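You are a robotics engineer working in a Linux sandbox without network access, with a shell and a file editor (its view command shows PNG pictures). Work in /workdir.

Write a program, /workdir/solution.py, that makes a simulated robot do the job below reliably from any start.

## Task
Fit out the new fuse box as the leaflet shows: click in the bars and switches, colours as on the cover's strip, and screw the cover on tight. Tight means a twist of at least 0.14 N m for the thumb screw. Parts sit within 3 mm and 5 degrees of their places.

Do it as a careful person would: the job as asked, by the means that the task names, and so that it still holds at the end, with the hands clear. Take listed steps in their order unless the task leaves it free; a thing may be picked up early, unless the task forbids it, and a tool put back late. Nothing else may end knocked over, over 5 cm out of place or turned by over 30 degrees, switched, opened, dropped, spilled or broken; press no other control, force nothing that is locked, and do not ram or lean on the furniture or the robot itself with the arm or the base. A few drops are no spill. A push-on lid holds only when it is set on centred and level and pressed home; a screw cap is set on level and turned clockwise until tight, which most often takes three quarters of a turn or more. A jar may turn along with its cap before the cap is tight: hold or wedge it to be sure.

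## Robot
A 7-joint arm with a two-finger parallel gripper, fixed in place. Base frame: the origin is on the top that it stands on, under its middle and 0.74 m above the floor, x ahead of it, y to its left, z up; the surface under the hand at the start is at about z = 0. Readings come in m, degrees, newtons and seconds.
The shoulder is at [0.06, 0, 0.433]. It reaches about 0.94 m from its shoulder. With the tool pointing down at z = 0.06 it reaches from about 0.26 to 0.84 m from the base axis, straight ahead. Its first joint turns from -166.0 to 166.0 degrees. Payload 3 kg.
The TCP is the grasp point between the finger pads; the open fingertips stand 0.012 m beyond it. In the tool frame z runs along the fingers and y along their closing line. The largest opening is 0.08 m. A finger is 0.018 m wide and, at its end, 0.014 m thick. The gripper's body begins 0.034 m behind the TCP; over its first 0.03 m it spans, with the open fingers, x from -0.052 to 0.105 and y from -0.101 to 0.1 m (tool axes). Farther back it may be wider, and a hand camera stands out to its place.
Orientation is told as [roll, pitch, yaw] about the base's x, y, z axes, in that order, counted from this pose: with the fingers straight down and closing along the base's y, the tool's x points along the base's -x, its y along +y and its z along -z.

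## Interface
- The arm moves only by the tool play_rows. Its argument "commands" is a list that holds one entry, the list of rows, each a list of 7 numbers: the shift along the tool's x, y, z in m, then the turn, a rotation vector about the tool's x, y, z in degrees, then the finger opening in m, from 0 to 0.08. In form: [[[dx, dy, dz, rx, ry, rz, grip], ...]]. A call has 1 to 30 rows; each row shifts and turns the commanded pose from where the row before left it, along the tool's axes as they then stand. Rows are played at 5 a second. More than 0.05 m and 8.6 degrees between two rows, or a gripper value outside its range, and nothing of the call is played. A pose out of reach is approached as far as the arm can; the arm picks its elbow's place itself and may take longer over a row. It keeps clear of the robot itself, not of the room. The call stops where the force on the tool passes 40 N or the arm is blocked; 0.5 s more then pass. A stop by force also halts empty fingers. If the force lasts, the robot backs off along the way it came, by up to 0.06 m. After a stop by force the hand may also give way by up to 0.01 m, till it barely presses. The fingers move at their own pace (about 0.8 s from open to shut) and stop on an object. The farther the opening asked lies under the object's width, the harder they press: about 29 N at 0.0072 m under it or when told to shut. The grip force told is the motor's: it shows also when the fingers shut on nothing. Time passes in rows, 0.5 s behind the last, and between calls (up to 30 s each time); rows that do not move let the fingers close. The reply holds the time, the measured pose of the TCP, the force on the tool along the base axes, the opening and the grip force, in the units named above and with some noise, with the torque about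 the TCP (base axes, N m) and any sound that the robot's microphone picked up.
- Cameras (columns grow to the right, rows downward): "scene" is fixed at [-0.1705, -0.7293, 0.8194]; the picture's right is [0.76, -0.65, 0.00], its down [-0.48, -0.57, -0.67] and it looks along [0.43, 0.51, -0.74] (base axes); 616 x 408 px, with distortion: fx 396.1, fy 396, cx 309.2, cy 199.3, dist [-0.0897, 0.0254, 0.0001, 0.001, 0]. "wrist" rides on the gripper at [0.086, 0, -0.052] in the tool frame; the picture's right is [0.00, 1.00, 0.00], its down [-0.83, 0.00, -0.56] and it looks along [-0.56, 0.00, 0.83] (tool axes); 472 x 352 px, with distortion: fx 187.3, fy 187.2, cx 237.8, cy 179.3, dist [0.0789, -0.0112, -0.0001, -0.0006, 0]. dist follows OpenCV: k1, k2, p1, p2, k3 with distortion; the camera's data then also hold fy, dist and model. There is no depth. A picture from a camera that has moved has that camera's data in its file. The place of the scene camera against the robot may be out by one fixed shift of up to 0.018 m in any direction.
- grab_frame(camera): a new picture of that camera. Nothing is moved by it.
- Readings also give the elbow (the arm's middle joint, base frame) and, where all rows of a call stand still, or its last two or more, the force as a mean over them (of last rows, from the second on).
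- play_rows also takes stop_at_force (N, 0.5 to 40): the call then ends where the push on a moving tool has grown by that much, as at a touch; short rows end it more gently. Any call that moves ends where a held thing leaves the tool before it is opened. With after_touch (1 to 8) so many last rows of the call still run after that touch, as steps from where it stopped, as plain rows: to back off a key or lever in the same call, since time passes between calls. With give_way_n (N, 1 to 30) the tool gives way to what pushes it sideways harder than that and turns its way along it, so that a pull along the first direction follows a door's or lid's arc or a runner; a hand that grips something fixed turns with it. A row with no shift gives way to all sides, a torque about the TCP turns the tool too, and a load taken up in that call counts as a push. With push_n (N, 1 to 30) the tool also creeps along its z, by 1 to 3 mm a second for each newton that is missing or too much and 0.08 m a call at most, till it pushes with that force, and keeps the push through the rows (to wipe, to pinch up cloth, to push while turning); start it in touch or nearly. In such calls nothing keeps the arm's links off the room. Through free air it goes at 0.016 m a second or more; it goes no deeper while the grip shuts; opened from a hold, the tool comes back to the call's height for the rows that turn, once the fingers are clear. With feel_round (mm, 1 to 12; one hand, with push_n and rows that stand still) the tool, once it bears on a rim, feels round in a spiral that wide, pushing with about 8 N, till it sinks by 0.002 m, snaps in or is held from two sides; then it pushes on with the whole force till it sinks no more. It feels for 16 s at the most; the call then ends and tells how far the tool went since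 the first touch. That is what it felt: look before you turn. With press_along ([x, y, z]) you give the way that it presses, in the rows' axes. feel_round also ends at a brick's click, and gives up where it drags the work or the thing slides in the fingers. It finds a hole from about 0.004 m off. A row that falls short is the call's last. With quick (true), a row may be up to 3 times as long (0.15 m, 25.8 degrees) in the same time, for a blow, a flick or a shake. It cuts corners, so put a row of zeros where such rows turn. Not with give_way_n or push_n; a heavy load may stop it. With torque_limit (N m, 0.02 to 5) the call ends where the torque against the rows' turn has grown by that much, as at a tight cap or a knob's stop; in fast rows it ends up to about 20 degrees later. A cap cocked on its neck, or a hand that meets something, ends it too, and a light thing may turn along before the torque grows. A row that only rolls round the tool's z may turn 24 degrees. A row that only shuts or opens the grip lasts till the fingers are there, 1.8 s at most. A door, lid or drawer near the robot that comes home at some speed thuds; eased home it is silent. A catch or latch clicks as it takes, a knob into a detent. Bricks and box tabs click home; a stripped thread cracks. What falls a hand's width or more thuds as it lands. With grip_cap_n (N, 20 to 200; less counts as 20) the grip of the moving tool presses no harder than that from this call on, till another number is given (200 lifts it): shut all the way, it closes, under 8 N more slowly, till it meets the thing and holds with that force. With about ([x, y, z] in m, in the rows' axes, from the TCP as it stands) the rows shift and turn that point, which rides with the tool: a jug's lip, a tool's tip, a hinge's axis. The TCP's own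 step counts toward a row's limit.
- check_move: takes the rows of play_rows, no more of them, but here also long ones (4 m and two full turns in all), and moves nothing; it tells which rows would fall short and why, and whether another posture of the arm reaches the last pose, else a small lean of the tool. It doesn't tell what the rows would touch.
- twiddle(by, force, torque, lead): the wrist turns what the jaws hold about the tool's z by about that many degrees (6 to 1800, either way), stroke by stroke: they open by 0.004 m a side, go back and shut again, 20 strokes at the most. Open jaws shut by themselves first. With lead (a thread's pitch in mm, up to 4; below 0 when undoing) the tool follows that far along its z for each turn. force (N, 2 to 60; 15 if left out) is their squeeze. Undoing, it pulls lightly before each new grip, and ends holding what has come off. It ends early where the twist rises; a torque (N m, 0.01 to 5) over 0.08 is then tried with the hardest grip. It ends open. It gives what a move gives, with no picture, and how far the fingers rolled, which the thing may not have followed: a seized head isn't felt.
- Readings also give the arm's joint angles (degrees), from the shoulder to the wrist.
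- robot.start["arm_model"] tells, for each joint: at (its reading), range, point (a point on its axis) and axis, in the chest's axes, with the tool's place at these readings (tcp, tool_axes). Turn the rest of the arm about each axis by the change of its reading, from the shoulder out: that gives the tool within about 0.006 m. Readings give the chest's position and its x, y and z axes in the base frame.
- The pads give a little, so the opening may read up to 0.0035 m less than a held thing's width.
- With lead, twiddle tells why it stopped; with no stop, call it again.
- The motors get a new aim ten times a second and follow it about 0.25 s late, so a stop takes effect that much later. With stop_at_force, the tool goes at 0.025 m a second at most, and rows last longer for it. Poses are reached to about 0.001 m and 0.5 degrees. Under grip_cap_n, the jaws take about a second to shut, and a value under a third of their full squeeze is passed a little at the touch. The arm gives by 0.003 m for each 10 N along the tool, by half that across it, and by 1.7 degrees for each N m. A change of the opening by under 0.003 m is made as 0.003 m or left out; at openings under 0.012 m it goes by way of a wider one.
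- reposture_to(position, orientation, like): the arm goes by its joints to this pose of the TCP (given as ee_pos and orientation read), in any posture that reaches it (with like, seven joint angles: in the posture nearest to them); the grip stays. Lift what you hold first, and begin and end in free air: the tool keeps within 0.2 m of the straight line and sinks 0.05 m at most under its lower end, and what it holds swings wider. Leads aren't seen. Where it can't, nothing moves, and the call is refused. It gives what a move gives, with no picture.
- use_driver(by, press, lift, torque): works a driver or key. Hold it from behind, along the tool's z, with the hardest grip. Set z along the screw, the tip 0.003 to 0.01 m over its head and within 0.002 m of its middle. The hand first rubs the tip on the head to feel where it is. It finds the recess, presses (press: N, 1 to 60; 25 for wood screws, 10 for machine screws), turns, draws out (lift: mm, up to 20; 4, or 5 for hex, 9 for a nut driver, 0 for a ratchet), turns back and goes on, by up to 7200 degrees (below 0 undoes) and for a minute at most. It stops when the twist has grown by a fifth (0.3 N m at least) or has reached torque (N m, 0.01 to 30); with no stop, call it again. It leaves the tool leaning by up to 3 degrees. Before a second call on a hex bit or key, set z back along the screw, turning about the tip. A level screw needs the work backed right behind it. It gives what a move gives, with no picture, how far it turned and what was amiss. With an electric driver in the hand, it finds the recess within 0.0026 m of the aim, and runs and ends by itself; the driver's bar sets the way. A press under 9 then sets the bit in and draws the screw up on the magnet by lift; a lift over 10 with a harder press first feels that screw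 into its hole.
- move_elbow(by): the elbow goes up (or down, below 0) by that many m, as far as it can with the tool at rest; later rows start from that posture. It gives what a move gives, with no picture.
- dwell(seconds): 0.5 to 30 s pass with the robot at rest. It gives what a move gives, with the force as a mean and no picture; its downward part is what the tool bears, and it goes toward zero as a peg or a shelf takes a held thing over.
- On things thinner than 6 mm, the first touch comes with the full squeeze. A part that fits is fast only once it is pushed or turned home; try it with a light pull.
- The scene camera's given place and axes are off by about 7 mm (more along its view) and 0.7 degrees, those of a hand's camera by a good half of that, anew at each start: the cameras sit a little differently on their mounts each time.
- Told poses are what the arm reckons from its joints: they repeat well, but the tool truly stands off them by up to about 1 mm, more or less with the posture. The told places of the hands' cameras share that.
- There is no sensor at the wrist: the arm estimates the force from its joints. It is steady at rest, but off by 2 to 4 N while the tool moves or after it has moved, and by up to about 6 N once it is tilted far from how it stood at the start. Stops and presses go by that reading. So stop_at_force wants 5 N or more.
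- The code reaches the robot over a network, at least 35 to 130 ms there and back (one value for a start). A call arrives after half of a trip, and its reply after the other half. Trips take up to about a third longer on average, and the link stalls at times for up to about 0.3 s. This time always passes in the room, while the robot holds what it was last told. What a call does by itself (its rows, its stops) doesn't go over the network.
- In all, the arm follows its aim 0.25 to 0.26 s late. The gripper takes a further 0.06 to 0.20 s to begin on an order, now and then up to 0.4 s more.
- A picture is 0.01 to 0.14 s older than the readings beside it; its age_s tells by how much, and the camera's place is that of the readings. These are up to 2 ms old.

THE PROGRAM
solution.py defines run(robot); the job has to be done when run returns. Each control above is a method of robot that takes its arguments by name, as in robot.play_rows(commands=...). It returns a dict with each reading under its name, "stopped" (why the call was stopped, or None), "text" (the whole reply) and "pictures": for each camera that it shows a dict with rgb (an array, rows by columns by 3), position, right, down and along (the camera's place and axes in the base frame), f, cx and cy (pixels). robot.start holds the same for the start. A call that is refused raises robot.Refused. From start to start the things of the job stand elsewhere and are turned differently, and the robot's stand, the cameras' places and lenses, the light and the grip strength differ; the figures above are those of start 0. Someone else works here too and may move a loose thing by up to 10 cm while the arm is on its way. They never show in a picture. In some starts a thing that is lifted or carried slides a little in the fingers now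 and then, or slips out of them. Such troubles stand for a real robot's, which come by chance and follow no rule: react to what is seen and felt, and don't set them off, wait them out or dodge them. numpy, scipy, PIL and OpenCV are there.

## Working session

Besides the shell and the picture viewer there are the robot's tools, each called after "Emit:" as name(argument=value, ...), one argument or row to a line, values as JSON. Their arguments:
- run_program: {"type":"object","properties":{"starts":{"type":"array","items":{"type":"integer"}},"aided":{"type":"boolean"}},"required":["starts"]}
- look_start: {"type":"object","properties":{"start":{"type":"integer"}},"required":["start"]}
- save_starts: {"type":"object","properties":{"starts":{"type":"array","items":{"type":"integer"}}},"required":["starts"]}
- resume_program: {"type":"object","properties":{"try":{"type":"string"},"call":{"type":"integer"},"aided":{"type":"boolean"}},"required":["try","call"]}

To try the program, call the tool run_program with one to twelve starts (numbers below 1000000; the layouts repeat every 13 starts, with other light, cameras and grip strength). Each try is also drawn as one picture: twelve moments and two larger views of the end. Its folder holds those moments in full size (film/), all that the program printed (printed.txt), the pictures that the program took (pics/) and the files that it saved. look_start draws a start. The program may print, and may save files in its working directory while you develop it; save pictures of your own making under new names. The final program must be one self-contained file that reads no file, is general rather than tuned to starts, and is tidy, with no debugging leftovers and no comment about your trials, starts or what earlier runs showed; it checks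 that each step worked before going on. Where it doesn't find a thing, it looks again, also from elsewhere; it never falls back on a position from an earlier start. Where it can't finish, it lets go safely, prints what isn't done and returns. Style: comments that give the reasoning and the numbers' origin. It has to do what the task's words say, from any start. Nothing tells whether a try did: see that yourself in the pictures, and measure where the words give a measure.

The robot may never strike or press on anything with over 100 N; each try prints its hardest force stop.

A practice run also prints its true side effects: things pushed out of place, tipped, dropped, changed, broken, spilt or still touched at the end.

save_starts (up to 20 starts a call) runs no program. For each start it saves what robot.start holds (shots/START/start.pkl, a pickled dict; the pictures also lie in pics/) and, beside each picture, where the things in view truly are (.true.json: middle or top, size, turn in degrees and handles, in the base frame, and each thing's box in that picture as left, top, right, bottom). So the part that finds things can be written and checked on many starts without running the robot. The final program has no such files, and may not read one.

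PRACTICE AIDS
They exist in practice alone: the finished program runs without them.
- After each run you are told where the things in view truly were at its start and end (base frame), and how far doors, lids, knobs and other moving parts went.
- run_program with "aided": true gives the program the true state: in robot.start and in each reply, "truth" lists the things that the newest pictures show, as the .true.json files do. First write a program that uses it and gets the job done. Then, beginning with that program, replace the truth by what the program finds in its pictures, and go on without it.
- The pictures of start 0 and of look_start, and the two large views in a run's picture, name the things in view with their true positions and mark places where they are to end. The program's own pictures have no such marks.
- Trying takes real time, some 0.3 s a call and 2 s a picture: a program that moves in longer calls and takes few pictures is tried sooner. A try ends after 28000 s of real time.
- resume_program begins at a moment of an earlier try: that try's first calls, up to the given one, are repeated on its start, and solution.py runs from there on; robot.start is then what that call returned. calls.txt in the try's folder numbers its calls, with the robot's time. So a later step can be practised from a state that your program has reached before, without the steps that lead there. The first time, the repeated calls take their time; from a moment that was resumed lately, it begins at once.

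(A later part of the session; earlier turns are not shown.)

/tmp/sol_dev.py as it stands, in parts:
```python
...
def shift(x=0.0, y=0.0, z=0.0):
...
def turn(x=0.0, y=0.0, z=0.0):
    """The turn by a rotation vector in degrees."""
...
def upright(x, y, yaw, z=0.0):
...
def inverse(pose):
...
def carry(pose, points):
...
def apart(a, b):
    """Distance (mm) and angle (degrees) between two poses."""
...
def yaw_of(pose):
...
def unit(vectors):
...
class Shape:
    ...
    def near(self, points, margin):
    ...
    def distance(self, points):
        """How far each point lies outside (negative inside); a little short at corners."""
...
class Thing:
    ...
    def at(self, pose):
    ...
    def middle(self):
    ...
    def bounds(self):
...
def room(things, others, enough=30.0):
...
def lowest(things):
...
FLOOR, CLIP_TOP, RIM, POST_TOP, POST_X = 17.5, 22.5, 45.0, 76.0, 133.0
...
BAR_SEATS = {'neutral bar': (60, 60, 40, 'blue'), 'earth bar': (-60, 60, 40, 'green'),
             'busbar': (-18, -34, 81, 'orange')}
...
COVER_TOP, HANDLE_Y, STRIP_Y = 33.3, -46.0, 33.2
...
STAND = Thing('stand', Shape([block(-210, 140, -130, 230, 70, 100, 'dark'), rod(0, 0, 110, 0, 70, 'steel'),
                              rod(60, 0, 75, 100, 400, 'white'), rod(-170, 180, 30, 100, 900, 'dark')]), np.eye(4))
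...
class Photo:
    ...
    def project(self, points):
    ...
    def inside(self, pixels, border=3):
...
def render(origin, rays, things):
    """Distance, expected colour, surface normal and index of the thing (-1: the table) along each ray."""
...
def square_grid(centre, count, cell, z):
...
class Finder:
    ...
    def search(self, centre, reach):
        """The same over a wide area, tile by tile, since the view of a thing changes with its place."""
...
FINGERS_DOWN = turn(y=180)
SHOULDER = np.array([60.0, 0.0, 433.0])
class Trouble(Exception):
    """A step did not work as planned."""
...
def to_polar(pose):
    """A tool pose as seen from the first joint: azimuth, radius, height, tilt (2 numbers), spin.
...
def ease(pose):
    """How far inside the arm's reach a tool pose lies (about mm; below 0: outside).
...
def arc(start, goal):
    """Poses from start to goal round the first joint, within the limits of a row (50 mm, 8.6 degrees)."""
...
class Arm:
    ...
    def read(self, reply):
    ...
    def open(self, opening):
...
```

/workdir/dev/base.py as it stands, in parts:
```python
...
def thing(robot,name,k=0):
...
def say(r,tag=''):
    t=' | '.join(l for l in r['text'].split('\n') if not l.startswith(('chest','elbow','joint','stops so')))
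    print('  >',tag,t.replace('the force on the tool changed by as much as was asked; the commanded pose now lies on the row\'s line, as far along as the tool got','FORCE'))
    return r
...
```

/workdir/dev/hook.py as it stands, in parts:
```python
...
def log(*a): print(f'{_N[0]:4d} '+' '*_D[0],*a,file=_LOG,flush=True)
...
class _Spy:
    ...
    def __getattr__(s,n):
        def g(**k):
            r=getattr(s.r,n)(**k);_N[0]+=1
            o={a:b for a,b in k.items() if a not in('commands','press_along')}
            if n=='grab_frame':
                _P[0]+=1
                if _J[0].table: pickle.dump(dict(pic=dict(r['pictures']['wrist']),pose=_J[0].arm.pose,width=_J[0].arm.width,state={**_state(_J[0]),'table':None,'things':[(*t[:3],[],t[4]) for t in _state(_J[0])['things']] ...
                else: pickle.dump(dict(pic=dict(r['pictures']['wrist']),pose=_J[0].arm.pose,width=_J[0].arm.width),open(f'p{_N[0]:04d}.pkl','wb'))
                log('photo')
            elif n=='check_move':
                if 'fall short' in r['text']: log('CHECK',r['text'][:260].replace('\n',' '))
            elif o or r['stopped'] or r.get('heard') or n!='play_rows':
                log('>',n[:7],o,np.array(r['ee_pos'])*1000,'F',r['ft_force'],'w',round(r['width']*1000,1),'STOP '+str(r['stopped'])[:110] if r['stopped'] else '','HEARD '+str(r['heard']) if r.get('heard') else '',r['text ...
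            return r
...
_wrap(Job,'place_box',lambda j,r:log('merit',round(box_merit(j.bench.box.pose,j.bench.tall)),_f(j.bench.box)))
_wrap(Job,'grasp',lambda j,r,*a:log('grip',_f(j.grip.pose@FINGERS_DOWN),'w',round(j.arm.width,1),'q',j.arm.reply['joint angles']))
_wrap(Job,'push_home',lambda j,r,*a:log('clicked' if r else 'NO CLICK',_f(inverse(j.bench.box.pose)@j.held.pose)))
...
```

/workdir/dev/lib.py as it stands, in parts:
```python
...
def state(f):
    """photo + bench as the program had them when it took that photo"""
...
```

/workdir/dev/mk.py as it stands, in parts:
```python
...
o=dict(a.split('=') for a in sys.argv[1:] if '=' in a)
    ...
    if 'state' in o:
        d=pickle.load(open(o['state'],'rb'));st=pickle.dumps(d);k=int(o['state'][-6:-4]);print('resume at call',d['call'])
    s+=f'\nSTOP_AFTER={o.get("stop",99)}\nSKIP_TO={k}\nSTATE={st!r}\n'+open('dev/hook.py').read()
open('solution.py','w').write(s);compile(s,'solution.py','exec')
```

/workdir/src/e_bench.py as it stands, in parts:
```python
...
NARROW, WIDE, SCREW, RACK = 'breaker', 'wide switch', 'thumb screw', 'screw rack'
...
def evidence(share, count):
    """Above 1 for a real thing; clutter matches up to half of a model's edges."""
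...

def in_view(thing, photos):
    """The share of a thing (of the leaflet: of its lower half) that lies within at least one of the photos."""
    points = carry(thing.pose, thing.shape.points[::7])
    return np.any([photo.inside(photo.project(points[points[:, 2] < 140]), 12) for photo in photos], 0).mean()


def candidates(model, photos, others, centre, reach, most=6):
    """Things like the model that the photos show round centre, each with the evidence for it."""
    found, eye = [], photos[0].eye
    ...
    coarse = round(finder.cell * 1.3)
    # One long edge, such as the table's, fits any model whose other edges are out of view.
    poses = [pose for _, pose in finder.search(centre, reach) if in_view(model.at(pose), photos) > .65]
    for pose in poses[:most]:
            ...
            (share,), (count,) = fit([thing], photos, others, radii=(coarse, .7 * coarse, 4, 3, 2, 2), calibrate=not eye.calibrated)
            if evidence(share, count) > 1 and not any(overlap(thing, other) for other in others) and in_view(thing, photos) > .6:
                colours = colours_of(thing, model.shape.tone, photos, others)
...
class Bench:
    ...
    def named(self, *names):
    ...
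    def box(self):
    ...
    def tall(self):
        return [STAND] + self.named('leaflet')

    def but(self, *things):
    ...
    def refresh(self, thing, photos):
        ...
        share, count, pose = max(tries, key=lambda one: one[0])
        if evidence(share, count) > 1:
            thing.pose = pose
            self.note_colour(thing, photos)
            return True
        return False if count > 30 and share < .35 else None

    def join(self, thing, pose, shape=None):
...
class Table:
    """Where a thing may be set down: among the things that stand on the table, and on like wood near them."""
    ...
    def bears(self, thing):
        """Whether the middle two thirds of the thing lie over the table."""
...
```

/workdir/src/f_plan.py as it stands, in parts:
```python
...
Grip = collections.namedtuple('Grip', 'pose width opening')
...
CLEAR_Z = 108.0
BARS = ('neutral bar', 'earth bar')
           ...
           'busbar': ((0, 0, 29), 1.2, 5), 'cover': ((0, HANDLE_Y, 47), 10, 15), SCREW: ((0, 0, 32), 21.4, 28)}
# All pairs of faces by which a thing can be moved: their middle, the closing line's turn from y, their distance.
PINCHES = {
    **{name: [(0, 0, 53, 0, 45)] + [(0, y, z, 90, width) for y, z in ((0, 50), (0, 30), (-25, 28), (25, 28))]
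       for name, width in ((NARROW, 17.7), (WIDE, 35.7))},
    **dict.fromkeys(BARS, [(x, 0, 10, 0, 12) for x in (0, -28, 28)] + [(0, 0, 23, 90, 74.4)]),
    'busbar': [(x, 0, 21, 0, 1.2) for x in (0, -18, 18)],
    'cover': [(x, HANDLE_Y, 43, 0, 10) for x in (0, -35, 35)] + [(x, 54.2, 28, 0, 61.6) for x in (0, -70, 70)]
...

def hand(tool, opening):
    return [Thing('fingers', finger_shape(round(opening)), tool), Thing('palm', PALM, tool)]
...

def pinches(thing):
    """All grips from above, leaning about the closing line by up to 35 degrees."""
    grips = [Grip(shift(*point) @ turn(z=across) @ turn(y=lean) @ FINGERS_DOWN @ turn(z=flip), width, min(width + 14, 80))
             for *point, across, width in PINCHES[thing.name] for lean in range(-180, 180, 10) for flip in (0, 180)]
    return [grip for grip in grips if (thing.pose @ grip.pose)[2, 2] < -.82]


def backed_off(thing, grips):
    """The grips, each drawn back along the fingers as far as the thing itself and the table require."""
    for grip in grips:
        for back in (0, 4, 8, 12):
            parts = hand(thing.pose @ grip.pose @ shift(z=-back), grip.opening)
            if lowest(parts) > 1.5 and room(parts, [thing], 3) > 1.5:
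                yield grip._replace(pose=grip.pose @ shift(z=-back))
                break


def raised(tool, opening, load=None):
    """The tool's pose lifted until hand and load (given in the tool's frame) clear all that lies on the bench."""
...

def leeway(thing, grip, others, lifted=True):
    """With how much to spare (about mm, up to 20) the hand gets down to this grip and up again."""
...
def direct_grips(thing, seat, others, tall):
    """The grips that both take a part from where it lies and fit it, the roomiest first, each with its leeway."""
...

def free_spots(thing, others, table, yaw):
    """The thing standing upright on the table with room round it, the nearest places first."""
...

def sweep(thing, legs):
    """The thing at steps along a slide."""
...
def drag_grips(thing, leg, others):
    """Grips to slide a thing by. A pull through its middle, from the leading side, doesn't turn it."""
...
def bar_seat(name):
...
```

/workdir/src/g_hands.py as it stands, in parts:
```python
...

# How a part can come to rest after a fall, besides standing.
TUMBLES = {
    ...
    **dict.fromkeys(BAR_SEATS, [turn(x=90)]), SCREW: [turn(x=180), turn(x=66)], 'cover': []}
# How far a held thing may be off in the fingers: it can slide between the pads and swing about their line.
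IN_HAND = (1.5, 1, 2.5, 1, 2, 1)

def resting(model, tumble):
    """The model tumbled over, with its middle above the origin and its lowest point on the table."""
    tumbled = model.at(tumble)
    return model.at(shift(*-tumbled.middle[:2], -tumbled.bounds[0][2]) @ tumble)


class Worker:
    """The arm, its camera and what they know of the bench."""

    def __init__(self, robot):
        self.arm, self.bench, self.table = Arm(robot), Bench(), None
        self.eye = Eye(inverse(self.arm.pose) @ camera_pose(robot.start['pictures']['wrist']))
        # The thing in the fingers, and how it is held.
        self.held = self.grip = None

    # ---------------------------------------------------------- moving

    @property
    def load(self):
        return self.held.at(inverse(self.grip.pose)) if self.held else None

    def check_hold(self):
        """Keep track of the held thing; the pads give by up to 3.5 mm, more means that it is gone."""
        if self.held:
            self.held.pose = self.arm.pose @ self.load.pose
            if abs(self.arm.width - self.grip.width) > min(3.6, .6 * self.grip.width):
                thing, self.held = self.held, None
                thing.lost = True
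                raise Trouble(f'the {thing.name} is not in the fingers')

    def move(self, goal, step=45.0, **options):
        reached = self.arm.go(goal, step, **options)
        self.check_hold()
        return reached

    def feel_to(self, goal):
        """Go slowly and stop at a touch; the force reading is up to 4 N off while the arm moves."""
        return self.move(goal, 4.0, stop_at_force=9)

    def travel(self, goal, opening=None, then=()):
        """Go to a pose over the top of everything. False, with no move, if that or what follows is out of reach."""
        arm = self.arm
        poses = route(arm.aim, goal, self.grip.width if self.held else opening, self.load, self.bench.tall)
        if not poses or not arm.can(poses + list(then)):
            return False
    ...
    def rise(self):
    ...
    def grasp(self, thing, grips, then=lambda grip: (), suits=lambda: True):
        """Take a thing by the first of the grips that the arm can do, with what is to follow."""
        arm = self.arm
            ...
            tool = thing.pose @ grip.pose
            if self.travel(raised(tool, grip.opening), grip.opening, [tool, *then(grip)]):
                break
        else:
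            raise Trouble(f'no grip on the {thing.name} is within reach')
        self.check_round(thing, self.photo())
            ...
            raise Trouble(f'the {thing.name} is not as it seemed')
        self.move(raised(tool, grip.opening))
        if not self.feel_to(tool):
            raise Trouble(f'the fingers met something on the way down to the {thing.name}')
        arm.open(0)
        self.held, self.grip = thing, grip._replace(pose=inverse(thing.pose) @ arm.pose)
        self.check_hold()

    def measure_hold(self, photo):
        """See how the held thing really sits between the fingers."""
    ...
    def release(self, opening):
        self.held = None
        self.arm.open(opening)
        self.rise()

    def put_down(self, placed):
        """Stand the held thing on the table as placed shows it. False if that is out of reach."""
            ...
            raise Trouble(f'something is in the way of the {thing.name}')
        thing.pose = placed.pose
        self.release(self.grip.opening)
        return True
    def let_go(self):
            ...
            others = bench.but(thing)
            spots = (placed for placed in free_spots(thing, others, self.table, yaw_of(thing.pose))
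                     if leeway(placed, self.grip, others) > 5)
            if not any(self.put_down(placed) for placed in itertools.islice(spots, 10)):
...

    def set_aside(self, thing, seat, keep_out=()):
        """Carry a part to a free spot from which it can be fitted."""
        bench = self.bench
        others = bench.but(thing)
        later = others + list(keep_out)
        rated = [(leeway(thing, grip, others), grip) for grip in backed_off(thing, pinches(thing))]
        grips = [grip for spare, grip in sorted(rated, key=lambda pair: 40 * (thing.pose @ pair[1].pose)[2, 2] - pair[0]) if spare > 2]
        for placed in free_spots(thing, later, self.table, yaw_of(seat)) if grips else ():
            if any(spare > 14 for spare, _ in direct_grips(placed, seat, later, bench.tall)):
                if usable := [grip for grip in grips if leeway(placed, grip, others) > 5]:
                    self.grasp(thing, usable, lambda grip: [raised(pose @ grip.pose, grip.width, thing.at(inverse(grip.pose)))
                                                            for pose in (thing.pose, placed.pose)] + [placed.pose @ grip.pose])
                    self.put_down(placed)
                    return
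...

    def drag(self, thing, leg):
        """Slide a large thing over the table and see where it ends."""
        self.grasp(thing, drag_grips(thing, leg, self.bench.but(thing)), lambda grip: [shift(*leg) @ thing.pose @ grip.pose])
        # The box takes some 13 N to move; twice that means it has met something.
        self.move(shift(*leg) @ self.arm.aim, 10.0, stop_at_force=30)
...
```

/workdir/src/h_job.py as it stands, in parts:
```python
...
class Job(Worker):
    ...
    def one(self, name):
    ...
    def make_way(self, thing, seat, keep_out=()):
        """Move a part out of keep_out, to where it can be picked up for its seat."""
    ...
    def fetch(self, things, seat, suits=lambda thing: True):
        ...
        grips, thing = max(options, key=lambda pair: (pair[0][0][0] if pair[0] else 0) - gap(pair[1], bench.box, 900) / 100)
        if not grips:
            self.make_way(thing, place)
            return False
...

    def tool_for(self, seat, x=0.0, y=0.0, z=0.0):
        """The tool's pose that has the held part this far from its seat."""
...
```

View /workdir/v/a.png

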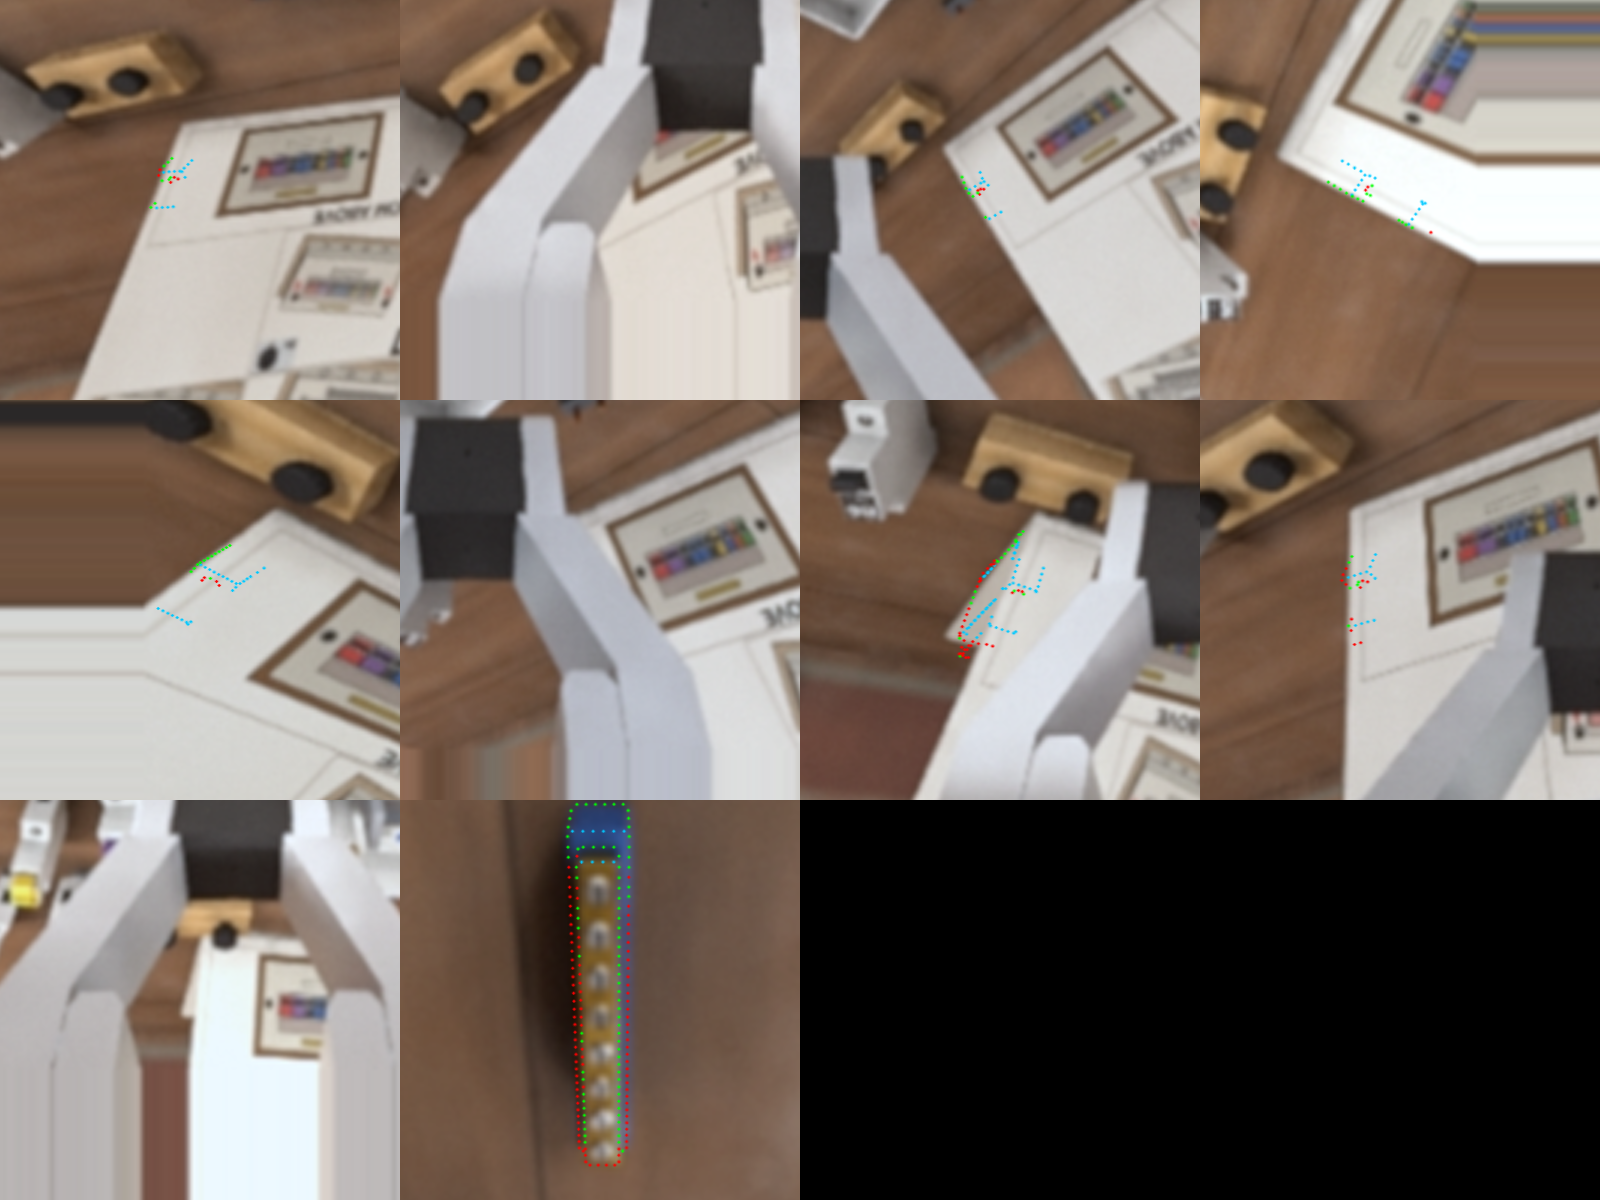

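```bash
cd /workdir && python - <<'E'
p='src/e_bench.py';s=open(p).read()
a=s.index("def in_view");b=s.index("def candidates")
s=s[:a]+'''def in_view(thing, photos, others):
    """The share of a thing (of the leaflet: of its lower half) that at least one of the photos has a free view of."""
    points = carry(thing.pose, thing.shape.points[::7])
    points, seen = points[points[:, 2] < 140], False
    for photo in photos:
        rays = points - photo.pose[:3, 3]
        depth = render(photo.pose[:3, 3], unit(rays), others)[0]
        seen |= photo.inside(photo.project(points), 12) & (depth > np.linalg.norm(rays, axis=1))
    return seen.mean()


'''+s[b:]
s=s.replace("in_view(model.at(pose), photos) > .65]","in_view(model.at(pose), photos, others) > .65]").replace("in_view(thing, photos) > .6","in_view(thing, photos, others) > .6")
s=s.replace("""        if evidence(share, count) > 1:
            thing.pose = pose""","""        # Where a thing is expected, less will do than in a search.
        if evidence(share + .15, count) > 1:
            thing.pose = pose""").replace("count > 30 and share < .35","count > 30 and share < .33")
open(p,'w').write(s)

p='src/f_plan.py';s=open(p).read()
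s=s.replace('''def pinches(thing):
    """All grips from above, leaning about the closing line by up to 35 degrees."""
    grips = [Grip(shift(*point) @ turn(z=across) @ turn(y=lean) @ FINGERS_DOWN @ turn(z=flip), width, min(width + 14, 80))
             for *point, across, width in PINCHES[thing.name] for lean in range(-180, 180, 10) for flip in (0, 180)]
    return [grip for grip in grips if (thing.pose @ grip.pose)[2, 2] < -.82]


def backed_off(thing, grips):
    """The grips, each drawn back along the fingers as far as the thing itself and the table require."""
    for grip in grips:
        for back in (0, 4, 8, 12):
            parts = hand(thing.pose @ grip.pose @ shift(z=-back), grip.opening)
            if lowest(parts) > 1.5 and room(parts, [thing], 3) > 1.5:
                yield grip._replace(pose=grip.pose @ shift(z=-back))
                break
''','''def pinches(thing, steepest=35):
    """All grips from above, leaning about the closing line by up to so many degrees."""
    grips = [Grip(shift(*point) @ turn(z=across) @ turn(y=lean) @ FINGERS_DOWN @ turn(z=flip), width, min(width + 14, 80))
             for *point, across, width in PINCHES[thing.name] for lean in range(-180, 180, 5) for flip in (0, 180)]
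    return [grip for grip in grips if -(thing.pose @ grip.pose)[2, 2] > math.cos(math.radians(steepest))
            and abs((thing.pose @ grip.pose)[2, 1]) < .45]


def backed_off(thing, grips, *postures):
    """The grips, each moved along the fingers, or up, as far as the thing itself and the table require."""
    for grip in grips:
        down = -(thing.pose @ grip.pose)[2, :3]
        for back, up in ((0, 0), (4, 0), (0, 4), (8, 0), (0, 8), (12, 0), (0, 11)):
            pose = grip.pose @ shift(*-down * up) @ shift(z=-back)
            if (all(lowest(hand(one.pose @ pose, grip.opening)) > 1.5 for one in (thing, *postures))
                    and room(hand(thing.pose @ pose, grip.opening), [thing], 3) > 1.5):
                yield grip._replace(pose=pose)
                break
''')
a=s.index("def free_spots");b=s.index("def sweep")
s=s[:a]+'''def resting(model, tumble):
    """The model tumbled over, with its middle above the origin and its lowest point on the table."""
    tumbled = model.at(tumble)
    return model.at(shift(*-tumbled.middle[:2], -tumbled.bounds[0][2]) @ tumble)


def free_spots(posture, near, yaws, others, table):
    """A resting thing moved to places on the table with room round it, the nearest first."""
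    points = square_grid(near, 22, 30, 0).reshape(-1, 3)[:, :2]
    for point in points[np.argsort(np.linalg.norm(points - near[:2], axis=1))]:
        if 280 < np.linalg.norm(point - SHOULDER[:2]) < 720:
            for yaw in yaws:
                placed = posture.at(upright(*point, yaw) @ posture.pose)
                if table.bears(placed) and room([placed], others, 16) > 15:
                    yield placed


def carrying_grips(thing, posture, others):
    """Grips that take a part from where it lies and can leave it in this posture, the best first."""
    def lean(grip):
        return max((one.pose @ grip.pose)[2, 2] for one in (thing, posture))

    grips = backed_off(thing, [grip for grip in pinches(thing, 52) if lean(grip) < -.6], posture)
    rated = [(leeway(thing, grip, others), grip) for grip in grips]
    return [grip for spare, grip in sorted(rated, key=lambda pair: 40 * lean(pair[1]) - pair[0]) if spare > 2]


def carries(thing, seat, others, keep_out, table, tall):
    """Ways to carry a part to a free spot from which it can be fitted: grips, and the part as set down.

    One that has fallen over is stood up on the way or, failing that, laid where it can be stood up."""
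    later, fallen = others + list(keep_out), thing.pose[2, 2] < .9
    # The hand's body allows a fallen bar only 80 degrees; from there it rocks on to its base by itself.
    standing = [resting(thing, turn(x=tilt)) for tilt in ((0, 10, -10) if fallen and thing.name in BARS else (0,))]
    aims = [(posture, lambda placed: any(spare > 14 for spare, _ in direct_grips(placed, seat, later, tall)))
            for posture in standing]
    if fallen:
        aims.append((resting(thing, thing.pose), lambda placed: apart(placed.pose, thing.pose)[1] > 50 and any(
            ease(placed.pose @ grip.pose) > 100 for posture in standing for grip in carrying_grips(placed, posture, others))))
    for posture, suits in aims:
        grips = carrying_grips(thing, posture, others)[:12]
        yaws = yaw_of(seat) + np.array((0, 30, -30, 60, -60, 90) + (180, 135, -135, -90) * fallen)
        spots = itertools.islice(free_spots(posture, thing.middle, yaws, later, table), 1500 * bool(grips))
        ways = (([grip for grip in grips if leeway(placed, grip, others) > 5], placed) for placed in spots)
        # A few ways, not next in line, in case the arm refuses the first.
        yield from itertools.islice((way for way in ways if way[0] and suits(way[1])), 0, 15, 7)


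'''+s[b:]
open(p,'w').write(s)

p='src/g_hands.py';s=open(p).read()
a=s.index("def resting");b=s.index("class Worker")
s=s[:a]+s[b:]
s=s.replace('''        """Take a thing by the first of the grips that the arm can do, with what is to follow."""''','''        """Take a thing by the first of the grips that the arm can do, with what is to follow. False if there is none."""''')
s=s.replace("""            raise Trouble(f'no grip on the {thing.name} is within reach')""","            return False")
s=s.replace("""        self.held, self.grip = thing, grip._replace(pose=inverse(thing.pose) @ arm.pose)
        self.check_hold()
""","""        self.held, self.grip = thing, grip._replace(pose=inverse(thing.pose) @ arm.pose)
        self.check_hold()
        return True
""")
s=s.replace("""        thing.pose = placed.pose
        self.release""","""        thing.pose = placed.pose if placed.pose[2, 2] < .9 else upright(*placed.pose[:2, 3], yaw_of(placed.pose))
        self.release""")
s=s.replace("""            spots = (placed for placed in free_spots(thing, others, self.table, yaw_of(thing.pose))
                     if leeway(placed, self.grip, others) > 5)""","""            spots = (placed for placed in free_spots(resting(thing, thing.pose), thing.middle, (0, 45, -45), others, self.table)
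                     if leeway(placed, self.grip, others) > 5)""")
a=s.index("    def set_aside");b=s.index("    def drag")
s=s[:a]+'''    def set_aside(self, thing, seat, keep_out=()):
        """Carry a part to a free spot from which it can be fitted."""
        for grips, placed in carries(thing, seat, self.bench.but(thing), keep_out, self.table, self.bench.tall):
            def then(grip):
                up, over = (raised(one.pose @ grip.pose, grip.width, thing.at(inverse(grip.pose))) for one in (thing, placed))
                return [up, *arc(up, over), placed.pose @ grip.pose]

            if self.grasp(thing, grips, then):
                self.put_down(placed)
                return
        raise Trouble(f'there is no way to move the {thing.name} to a free spot')

'''+s[b:]
s=s.replace("""        self.grasp(thing, drag_grips(thing, leg, self.bench.but(thing)), lambda grip: [shift(*leg) @ thing.pose @ grip.pose])
""","""        if not self.grasp(thing, drag_grips(thing, leg, self.bench.but(thing)), lambda grip: [shift(*leg) @ thing.pose @ grip.pose]):
            raise Trouble(f'no grip on the {thing.name} is within reach')
""")
open(p,'w').write(s)
p='src/h_job.py';s=open(p).read()
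a=s.index("        if not grips:\n            self.make_way");b=s.index("    def tool_for")
s=s[:a]+'''        if self.grasp(thing, (grip for _, grip in grips), lambda grip: [raised(thing.pose @ grip.pose, grip.width, thing.at(inverse(grip.pose)))],
                      lambda: suits(thing)):
            return True
        self.make_way(thing, place)
        return False

'''+s[b:]
open(p,'w').write(s)
p='dev/hook.py';s=open(p).read()
s=s.replace("lambda j,r,*a:log('grip'","lambda j,r,*a:log('NO REACH') if not r else log('grip'")
s=s.replace("r['text'][:400] if n=='twiddle' or 'feel_round' in k else '')","' | '.join(l for l in r['text'].split('\\n') if not l.startswith(('clock','ee_pos','ft_force','width','joint ang','elbow','chest','heard','stopped','grasp_f'))) if n=='twiddle' or 'feel_round' in k or 'torque_limit' in k else '')")
open(p,'w').write(s)
E
cat > dev/t16.py <<'E'
from lib import *
s=pickle.load(open('/workdir/runs/012_start11/s04.pkl','rb'));tb=Table.__new__(Table);tb.grid,tb.mask=s['table']
ph,b=state('/workdir/runs/012_start11/p0089.pkl')
for nm,tum,seat in (('earth bar',turn(x=90),bar_seat('earth bar')),(NARROW,turn(y=90),shift(z=30)),(NARROW,turn(x=90),shift(z=30)),(WIDE,turn(y=-90),shift(z=30))):
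  t=b.named(nm)[0];old=t.pose
  for yaw in (-14,76,166,256):
    t.pose=upright(170,420,yaw)@resting(t,tum).pose;t0=time.time()
    w=next(carries(t,b.box.pose@seat,[o for o in b.but(t) if o.name!='earth bar'],(),tb,b.tall),None)
    print(nm,yaw,f'{time.time()-t0:.1f}s',w and (len(w[0]),to_polar(t.pose@w[0][0].pose),to_polar(w[1].pose@w[0][0].pose),w[1].pose[2,2].round(2),w[0][0].pose[:3,3]))
  t.pose=old
E
cd dev; python t16.py
```

```text
Traceback (most recent call last):
  File "/workdir/dev/t16.py", line 8, in <module>
    w=next(carries(t,b.box.pose@seat,[o for o in b.but(t) if o.name!='earth bar'],(),tb,b.tall),None)
  File "/tmp/sol_dev.py", line 1092, in carries
    yaws = yaw_of(seat) + np.array((0, 30, -30, 60, -60, 90) + (180, 135, -135, -90) * fallen)
                                                               ~~~~~~~~~~~~~~~~~~~~~~^~~~~~~~
TypeError: can't multiply sequence by non-int of type 'numpy.bool'
```

```bash
cd /workdir && sed -i 's/later, fallen = others + list(keep_out), thing.pose\[2, 2\] < .9/later, fallen = others + list(keep_out), bool(thing.pose[2, 2] < .9)/' src/f_plan.py && cd dev && python t16.py
```

```text
earth bar -14 0.1s None
earth bar 76 0.1s None
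earth bar 166 0.1s None
earth bar 256 0.1s None
breaker -14 0.1s None
breaker 76 0.1s None
breaker 166 0.1s None
breaker 256 0.1s None
breaker -14 0.7s (12, array([ 75.3 , 418.92,  53.  ,   0.  ,  -0.  ,   0.7 ]), array([ 76.99, 425.42,  53.  ,  -0.  ,  -0.  , -55.84]), np.float64(0.0), array([ 0., 12., 50.]))
breaker 76 0.1s (1, array([ 76.21, 434.14,  66.  ,  50.  ,  -0.19,  89.79]), array([ 74.76, 446.2 ,  28.  , -39.44,   6.67,  80.4 ]), np.float64(1.0), array([ 0., 25., 28.]))
breaker 166 0.2s (1, array([ 75.32, 434.56,  47.13,  -0.47,  40.  , 180.68]), array([ 78.65, 431.98,  35.14,  34.42,  36.27, -43.5 ]), np.float64(1.0), array([ 0.  ,  6.13, 35.14]))
breaker 256 0.1s (2, array([ 77.34, 434.25,  52.  , -44.99,   1.05, -91.34]), array([ 76.41, 441.34,  50.  , -33.83,  29.68,  48.74]), np.float64(1.0), array([-0., 11., 50.]))
wide switch -14 0.2s None
wide switch 76 0.2s None
wide switch 166 0.2s None
wide switch 256 0.2s None
```

```bash
cd /workdir && python - <<'E'
p='src/f_plan.py';s=open(p).read()
a=s.index("# All pairs of faces");b=s.index("def hand(")
s=s[:a]+'''# All pairs of faces by which a thing can be moved: their middle, the axis that they face along, their distance.
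PINCHES = {
    **{name: [(0, 0, 56, 'y', 45), (0, 33, 22, 'z', 44)] + [(0, y, z, 'x', width) for y, z in ((0, 50), (0, 30), (-25, 28), (25, 28))]
       for name, width in ((NARROW, 17.7), (WIDE, 35.7))},
    **dict.fromkeys(BARS, [pinch for x in (0, -28, 28) for pinch in ((x, 0, 10, 'y', 12), (x, 0, 14.5, 'z', 29))] + [(0, 0, 33, 'x', 74)]),
    'busbar': [pinch for x in (0, -54, 54) for pinch in ((x, 0, 5.5, 'y', 12), (x, 0, 11.5, 'z', 23))],
    SCREW: [(0, 0, 24, 'y', 21.4)],
    'cover': [(x, HANDLE_Y, 43, 'y', 10) for x in (0, -35, 35)] + [(x, 54.2, 28, 'y', 61.6) for x in (0, -70, 70)]
    + [(x, 0, 28, 'x', 41) for x in (-129.5, 129.5)],
    'box': [(x, y, 38, 'y', 3) for x in range(-120, 121, 30) for y in (-83.5, 83.5)]
    + [(x, 0, 69, axis, 15.6) for x in (-POST_X, POST_X) for axis in 'xy']}
# How a part can come to rest, besides standing.
TUMBLES = {**dict.fromkeys((NARROW, WIDE, *BAR_SEATS), [turn(y=90), turn(y=-90), turn(x=90), turn(x=-90)]),
           SCREW: [turn(y=66), turn(y=90), turn(y=180)]}


'''+s[b:]
s=s.replace('''    grips = [Grip(shift(*point) @ turn(z=across) @ turn(y=lean) @ FINGERS_DOWN @ turn(z=flip), width, min(width + 14, 80))
             for *point, across, width in''','''    closing = dict(x=turn(z=90), y=np.eye(4), z=turn(x=90))
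    grips = [Grip(shift(*point) @ closing[axis] @ turn(y=lean) @ FINGERS_DOWN @ turn(z=flip), width, min(width + 14, 80))
             for *point, axis, width in''')
a=s.index("def carries");b=s.index("def sweep")
s=s[:a]+'''def carries(thing, seat, others, keep_out, table, tall):
    """Ways to carry a part to a free spot from which it can be fitted: grips, and the part as set down.

    The hand can roll a fallen part by a quarter turn, and only about its closing line. Where that doesn't
    stand it up, it is first rolled on to another face or, failing that, moved to where it can be rolled."""
    def fits(placed):
        return any(spare > 14 for spare, _ in direct_grips(placed, seat, later, tall))

    def rolls(placed, postures):
        return any(ease(placed.pose @ grip.pose) > 80 for posture in postures for grip in carrying_grips(placed, posture, others))

    later, standing = others + list(keep_out), thing.at(np.eye(4))
    aims, yaws = [(standing, fits)], (0, 30, -30, 60, -60, 90)
    if thing.pose[2, 2] < .9:
        rests = [resting(thing, tumble) for tumble in TUMBLES[thing.name] if tumble[2, :3] @ thing.pose[2, :3] < .9]
        aims += [(rest, lambda placed: rolls(placed, [standing])) for rest in rests]
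        aims.append((resting(thing, thing.pose), lambda placed: rolls(placed, [standing, *rests])))
        yaws += (180, 135, -135, -90)
    for posture, suits in aims:
        grips = carrying_grips(thing, posture, others)[:12]
        spots = free_spots(posture, thing.middle, yaw_of(seat) + np.array(yaws), later, table)
        ways = (([grip for grip in grips if leeway(placed, grip, others) > 5], placed)
                for placed in itertools.islice(spots, 1500 if grips else 0))
        # A few ways, not next in line, in case the arm refuses the first.
        yield from itertools.islice((way for way in ways if way[0] and suits(way[1])), 0, 15, 7)


'''+s[b:]
open(p,'w').write(s)
p='src/g_hands.py';s=open(p).read()
a=s.index("# How a part can come to rest after");b=s.index("# How far a held thing")
s=s[:a]+s[b:]
s=s.replace("""        thing.pose = placed.pose if placed.pose[2, 2] < .9 else upright(*placed.pose[:2, 3], yaw_of(placed.pose))
""","        thing.pose = placed.pose\n")
s=s.replace("""        self.held = None
        self.arm.open(opening)
        self.rise()
""","""        thing, self.held = self.held, None
        self.arm.open(opening)
        self.move(above(thing, self.arm.aim, opening), 20.0)
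""")
s=s.replace("self.travel(raised(tool, grip.opening), grip.opening, [tool","self.travel(above(thing, tool, grip.opening), grip.opening, [tool").replace("        self.move(raised(tool, grip.opening))\n","        self.move(above(thing, tool, grip.opening))\n")
open(p,'w').write(s)
p='src/f_plan.py';s=open(p).read()
s=s.replace('''def leeway(''','''def above(thing, tool, opening):
    """The same for the empty hand over a thing that may stand taller."""
    return shift(z=max(0, thing.bounds[1][2] + 8 - CLEAR_Z)) @ raised(tool, opening)


def leeway(''',1)
open(p,'w').write(s)
p='src/e_bench.py';s=open(p).read()
s=s.replace("""        return [STAND] + self.named('leaflet')""","""        return [thing for thing in self.but() if thing.bounds[1][2] > 104 > thing.bounds[0][2] and not thing.aloft]""")
open(p,'w').write(s)
E
grep -n "bench.tall\|self.tall" src/*.py | wc -l
```

```text
10
```

```bash
cd /workdir && python - <<'E'
p='src/e_bench.py';s=open(p).read()
s=s.replace("""        return [thing for thing in self.but() if thing.bounds[1][2] > 104 > thing.bounds[0][2] and not thing.aloft]""",
"""        \"\"\"What reaches into the height of travel.\"\"\"
        return [STAND] + self.named('leaflet') + [bar for bar in self.named('busbar') if abs(bar.pose[2, 0]) > .9]""")
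open(p,'w').write(s)
p='src/g_hands.py';s=open(p).read()
s=s.replace("self.grip.width if self.held else opening, self.load, self.bench.tall)","self.grip.width if self.held else opening, self.load,\n                      [thing for thing in self.bench.tall if thing is not self.held])")
open(p,'w').write(s)
E
cat > dev/t16.py <<'E'
from lib import *
s=pickle.load(open('/workdir/runs/012_start11/s04.pkl','rb'));tb=Table.__new__(Table);tb.grid,tb.mask=s['table']
ph,b=state('/workdir/runs/012_start11/p0089.pkl')
for nm,tum,seat in (('earth bar',turn(x=90),bar_seat('earth bar')),('busbar',turn(x=90),bar_seat('busbar')),(NARROW,turn(y=90),shift(z=30)),(NARROW,turn(x=90),shift(z=30)),(WIDE,turn(y=-90),shift(z=30))):
  t=b.named(nm)[0];old=t.pose
  for yaw in (-14,76,166,256):
    t.pose=upright(170,420,yaw)@resting(t,tum).pose;t0=time.time();o=[]
    for k in range(4):
        w=next(carries(t,b.box.pose@seat,[o for o in b.but(t) if o.name!='earth bar'],(),tb,b.tall),None)
        if not w: o.append('FAIL');break
        o.append(f"{w[1].pose[2,:3].round()} lean {np.hypot(*to_polar(t.pose@w[0][0].pose)[3:5]):.0f}/{np.hypot(*to_polar(w[1].pose@w[0][0].pose)[3:5]):.0f} tcp {w[0][0].pose[:3,3].round()}");t.pose=w[1].pose
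        if t.pose[2,2]>.9: break
    print(nm,yaw,f'{time.time()-t0:.1f}s',*o)
  t.pose=old
E
cd dev; python t16.py
```

```text
earth bar -14 3.6s [0. 1. 0.] lean 0/0 tcp [-28.   8.  14.] [-1.  0.  0.] lean 45/45 tcp [-28.  11.  14.] [0. 0. 1.] lean 45/45 tcp [-36.   0.  18.]
earth bar 76 4.5s [0. 1. 0.] lean 0/0 tcp [ 0.  8. 14.] [1. 0. 0.] lean 45/45 tcp [28. 11. 14.] [0. 0. 1.] lean 45/45 tcp [36.  0. 18.]
earth bar 166 4.1s [0. 1. 0.] lean 0/0 tcp [28.  8. 14.] [1. 0. 0.] lean 45/45 tcp [28. 11. 14.] [0. 0. 1.] lean 45/45 tcp [36.  0. 18.]
earth bar 256 4.6s [0. 1. 0.] lean 0/0 tcp [ 0.  8. 33.] [-1.  0.  0.] lean 45/45 tcp [-28.  11.  14.] [0. 0. 1.] lean 45/45 tcp [-36.   0.  18.]
busbar -14 98.3s [0. 1. 0.] lean 0/0 tcp [-54.   8.  12.] [0. 1. 0.] lean 5/5 tcp [-55.  12.  12.] [0. 1. 0.] lean 5/5 tcp [-55.  12.  12.] [0. 1. 0.] lean 10/10 tcp [-56.  12.  12.]
busbar 76 98.7s [0. 1. 0.] lean 0/0 tcp [ 0.  8. 12.] [0. 1. 0.] lean 5/5 tcp [55. 12. 12.] [0. 1. 0.] lean 5/5 tcp [55. 12. 12.] [0. 1. 0.] lean 10/10 tcp [56. 12. 12.]
busbar 166 98.2s [0. 1. 0.] lean 0/0 tcp [54.  8. 12.] [0. 1. 0.] lean 5/5 tcp [55. 12. 12.] [0. 1. 0.] lean 5/5 tcp [55. 12. 12.] [0. 1. 0.] lean 10/10 tcp [56. 12. 12.]
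busbar 256 98.0s [0. 1. 0.] lean 0/0 tcp [ 0.  8. 12.] [0. 1. 0.] lean 5/5 tcp [-55.  12.  12.] [0. 1. 0.] lean 5/5 tcp [-55.  12.  12.] [0. 1. 0.] lean 10/10 tcp [-56.  12.  12.]
breaker -14 3.5s [-1.  0.  0.] lean 5/5 tcp [-11.  33.  22.] [0. 0. 1.] lean 45/45 tcp [-8.  0. 64.]
breaker 76 3.4s [-1.  0.  0.] lean 0/0 tcp [-8.  0. 56.] [0. 0. 1.] lean 45/45 tcp [-8.  0. 64.]
breaker 166 2.8s [-1.  0.  0.] lean 0/0 tcp [-8.  0. 56.] [0. 0. 1.] lean 45/45 tcp [-8.  0. 64.]
breaker 256 3.8s [-1.  0.  0.] lean 10/10 tcp [-8.  0. 56.] [0. 0. 1.] lean 45/45 tcp [-8.  0. 64.]
breaker -14 1.3s [-1.  0.  0.] lean 45/45 tcp [-8. 41. 22.] [0. 0. 1.] lean 40/50 tcp [-9.  0. 64.]
breaker 76 0.1s [0. 0. 1.] lean 50/40 tcp [ 0. 25. 28.]
breaker 166 0.2s [0. 0. 1.] lean 40/50 tcp [ 0.  6. 35.]
breaker 256 0.1s [0. 0. 1.] lean 45/45 tcp [-0. 11. 50.]
wide switch -14 3.0s [1. 0. 0.] lean 0/0 tcp [ 0.  0. 56.] [0. 0. 1.] lean 45/45 tcp [ 6.  0. 62.]
wide switch 76 3.5s [1. 0. 0.] lean 5/5 tcp [ 4.  0. 56.] [0. 1. 0.] lean 45/45 tcp [ 8. 41. 22.] [0. 0. 1.] lean 40/50 tcp [ 0. 25. 28.]
wide switch 166 3.9s [1. 0. 0.] lean 5/5 tcp [12. 34. 22.] [0. 0. 1.] lean 45/45 tcp [ 6.  0. 62.]
wide switch 256 3.4s [1. 0. 0.] lean 0/0 tcp [ 0.  0. 56.] [0. 0. 1.] lean 45/45 tcp [ 6.  0. 62.]
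```

```bash
cd /workdir && sed -i "s/(x, 0, 5.5, 'y', 12)/(x, 0, 10, 'y', 12)/" src/f_plan.py && python - <<'E'
p='dev/mk.py';s=open(p).read()
s=s.replace("""        d=pickle.load(open(o['state'],'rb'));st=pickle.dumps(d);k=int(o['state'][-6:-4]);print('resume at call',d['call'])
""","""        d=pickle.load(open(o['state'],'rb'))
        if 'pic' in d:
            d=d['state'];f=[f for f in sorted(glob.glob(os.path.dirname(o['state'])+'/s[0-9]*.pkl')) if pickle.load(open(f,'rb'))['call']<=d['call']][-1];e=pickle.load(open(f,'rb'));d['table']=e['table'];o['state']=f
            d['things']=[(*t[:3],min((u for u in e['things'] if u[0]==t[0]),key=lambda u:abs(u[2]-t[2]).sum())[3],t[4]) for t in d['things']]
        st=pickle.dumps(d);k=int(o['state'][-6:-4]);print('resume at call',d['call'],'step',k)
""")
open(p,'w').write(s)
E
python dev/mk.py state=runs/012_start11/p0098.pkl stop=7
```

```text
resume at call 98 step 4
```

Emit:
resume_program(
  try="012_start11",
  call=98,
)

```text
start 11: the program ran to its end; ended at 479 s after 161 calls; force stops 0; side effects: none; picture: runs/013_start11/film.png
truly, at the start (base frame, m): back box middle [0.338, 0.251, 0.038], turned 5.0 degrees; front cover middle [-0.02, 0.281, 0.025], turned -8.0 degrees; busbar middle [0.356, 0.42, 0.012], turned -7.0 degrees; earth bar middle [0.151, 0.447, 0.015], turned -17.0 degrees; neutral bar middle [0.053, 0.475, 0.015], turned -1.0 degrees; mains isolator middle [0.589, 0.138, 0.035], turned -16.0 degrees; trip unit middle [0.597, 0.274, 0.035], turned 12.0 degrees; black circuit breaker middle [0.648, 0.443, 0.035], turned 18.0 degrees; blue circuit breaker middle [0.66, 0.151, 0.035], turned -3.0 degrees; blue circuit breaker middle [0.838, 0.336, 0.035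], turned 14.0 degrees; black circuit breaker middle [0.745, 0.183, 0.035], turned -15.0 degrees; yellow circuit breaker middle [0.668, 0.316, 0.035], turned -7.0 degrees; blue circuit breaker middle [0.793, 0.33, 0.035], turned 0.0 degrees; orange circuit breaker middle [0.723, 0.444, 0.035], turned -25.0 degrees; green circuit breaker middle [0.699, 0.209, 0.035], turned 0.0 degrees; thumb screw middle [0.535, 0.451, 0.023], turned 1.0 degrees
truly, at the end (base frame, m): back box middle [0.339, 0.252, 0.038], turned 5.0 degrees; front cover middle [-0.02, 0.281, 0.025], turned -8.0 degrees; busbar middle [0.323, 0.216, 0.03], turned 5.0 degrees; earth bar middle [0.274, 0.306, 0.033], turned 5.0 degrees; neutral bar middle [0.393, 0.317, 0.033], turned 5.0 degrees; mains isolator middle [0.428, 0.259, 0.066], turned 5.0 degrees; trip unit middle [0.392, 0.256, 0.066], turned 5.0 degrees; black circuit breaker middle [0.648, 0.443, 0.035], turned 18.0 degrees; blue circuit breaker middle [0.66, 0.151, 0.035], turned -3.0 degrees; blue circuit breaker middle [0.838, 0.336, 0.035], turned 14.0 degrees; black circuit breaker middle [0.745, 0.183, 0.035], turned -15.0 degrees; yellow circuit breaker middle [0.668, 0.316, 0.035], turned -7.0 degrees; blue circuit breaker middle [0.793, 0.33, 0.035], turned 0.0 degrees; orange circuit breaker middle [0.723, 0.444, 0.035], turned -25.0 degrees; green circuit breaker middle [0.699, 0.209, 0.035], turned 0.0 degrees; thumb screw middle [0.535, 0.451, 0.023], turned 1.0 degrees
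Not done: the black switch and all after it, because dev stop.
```

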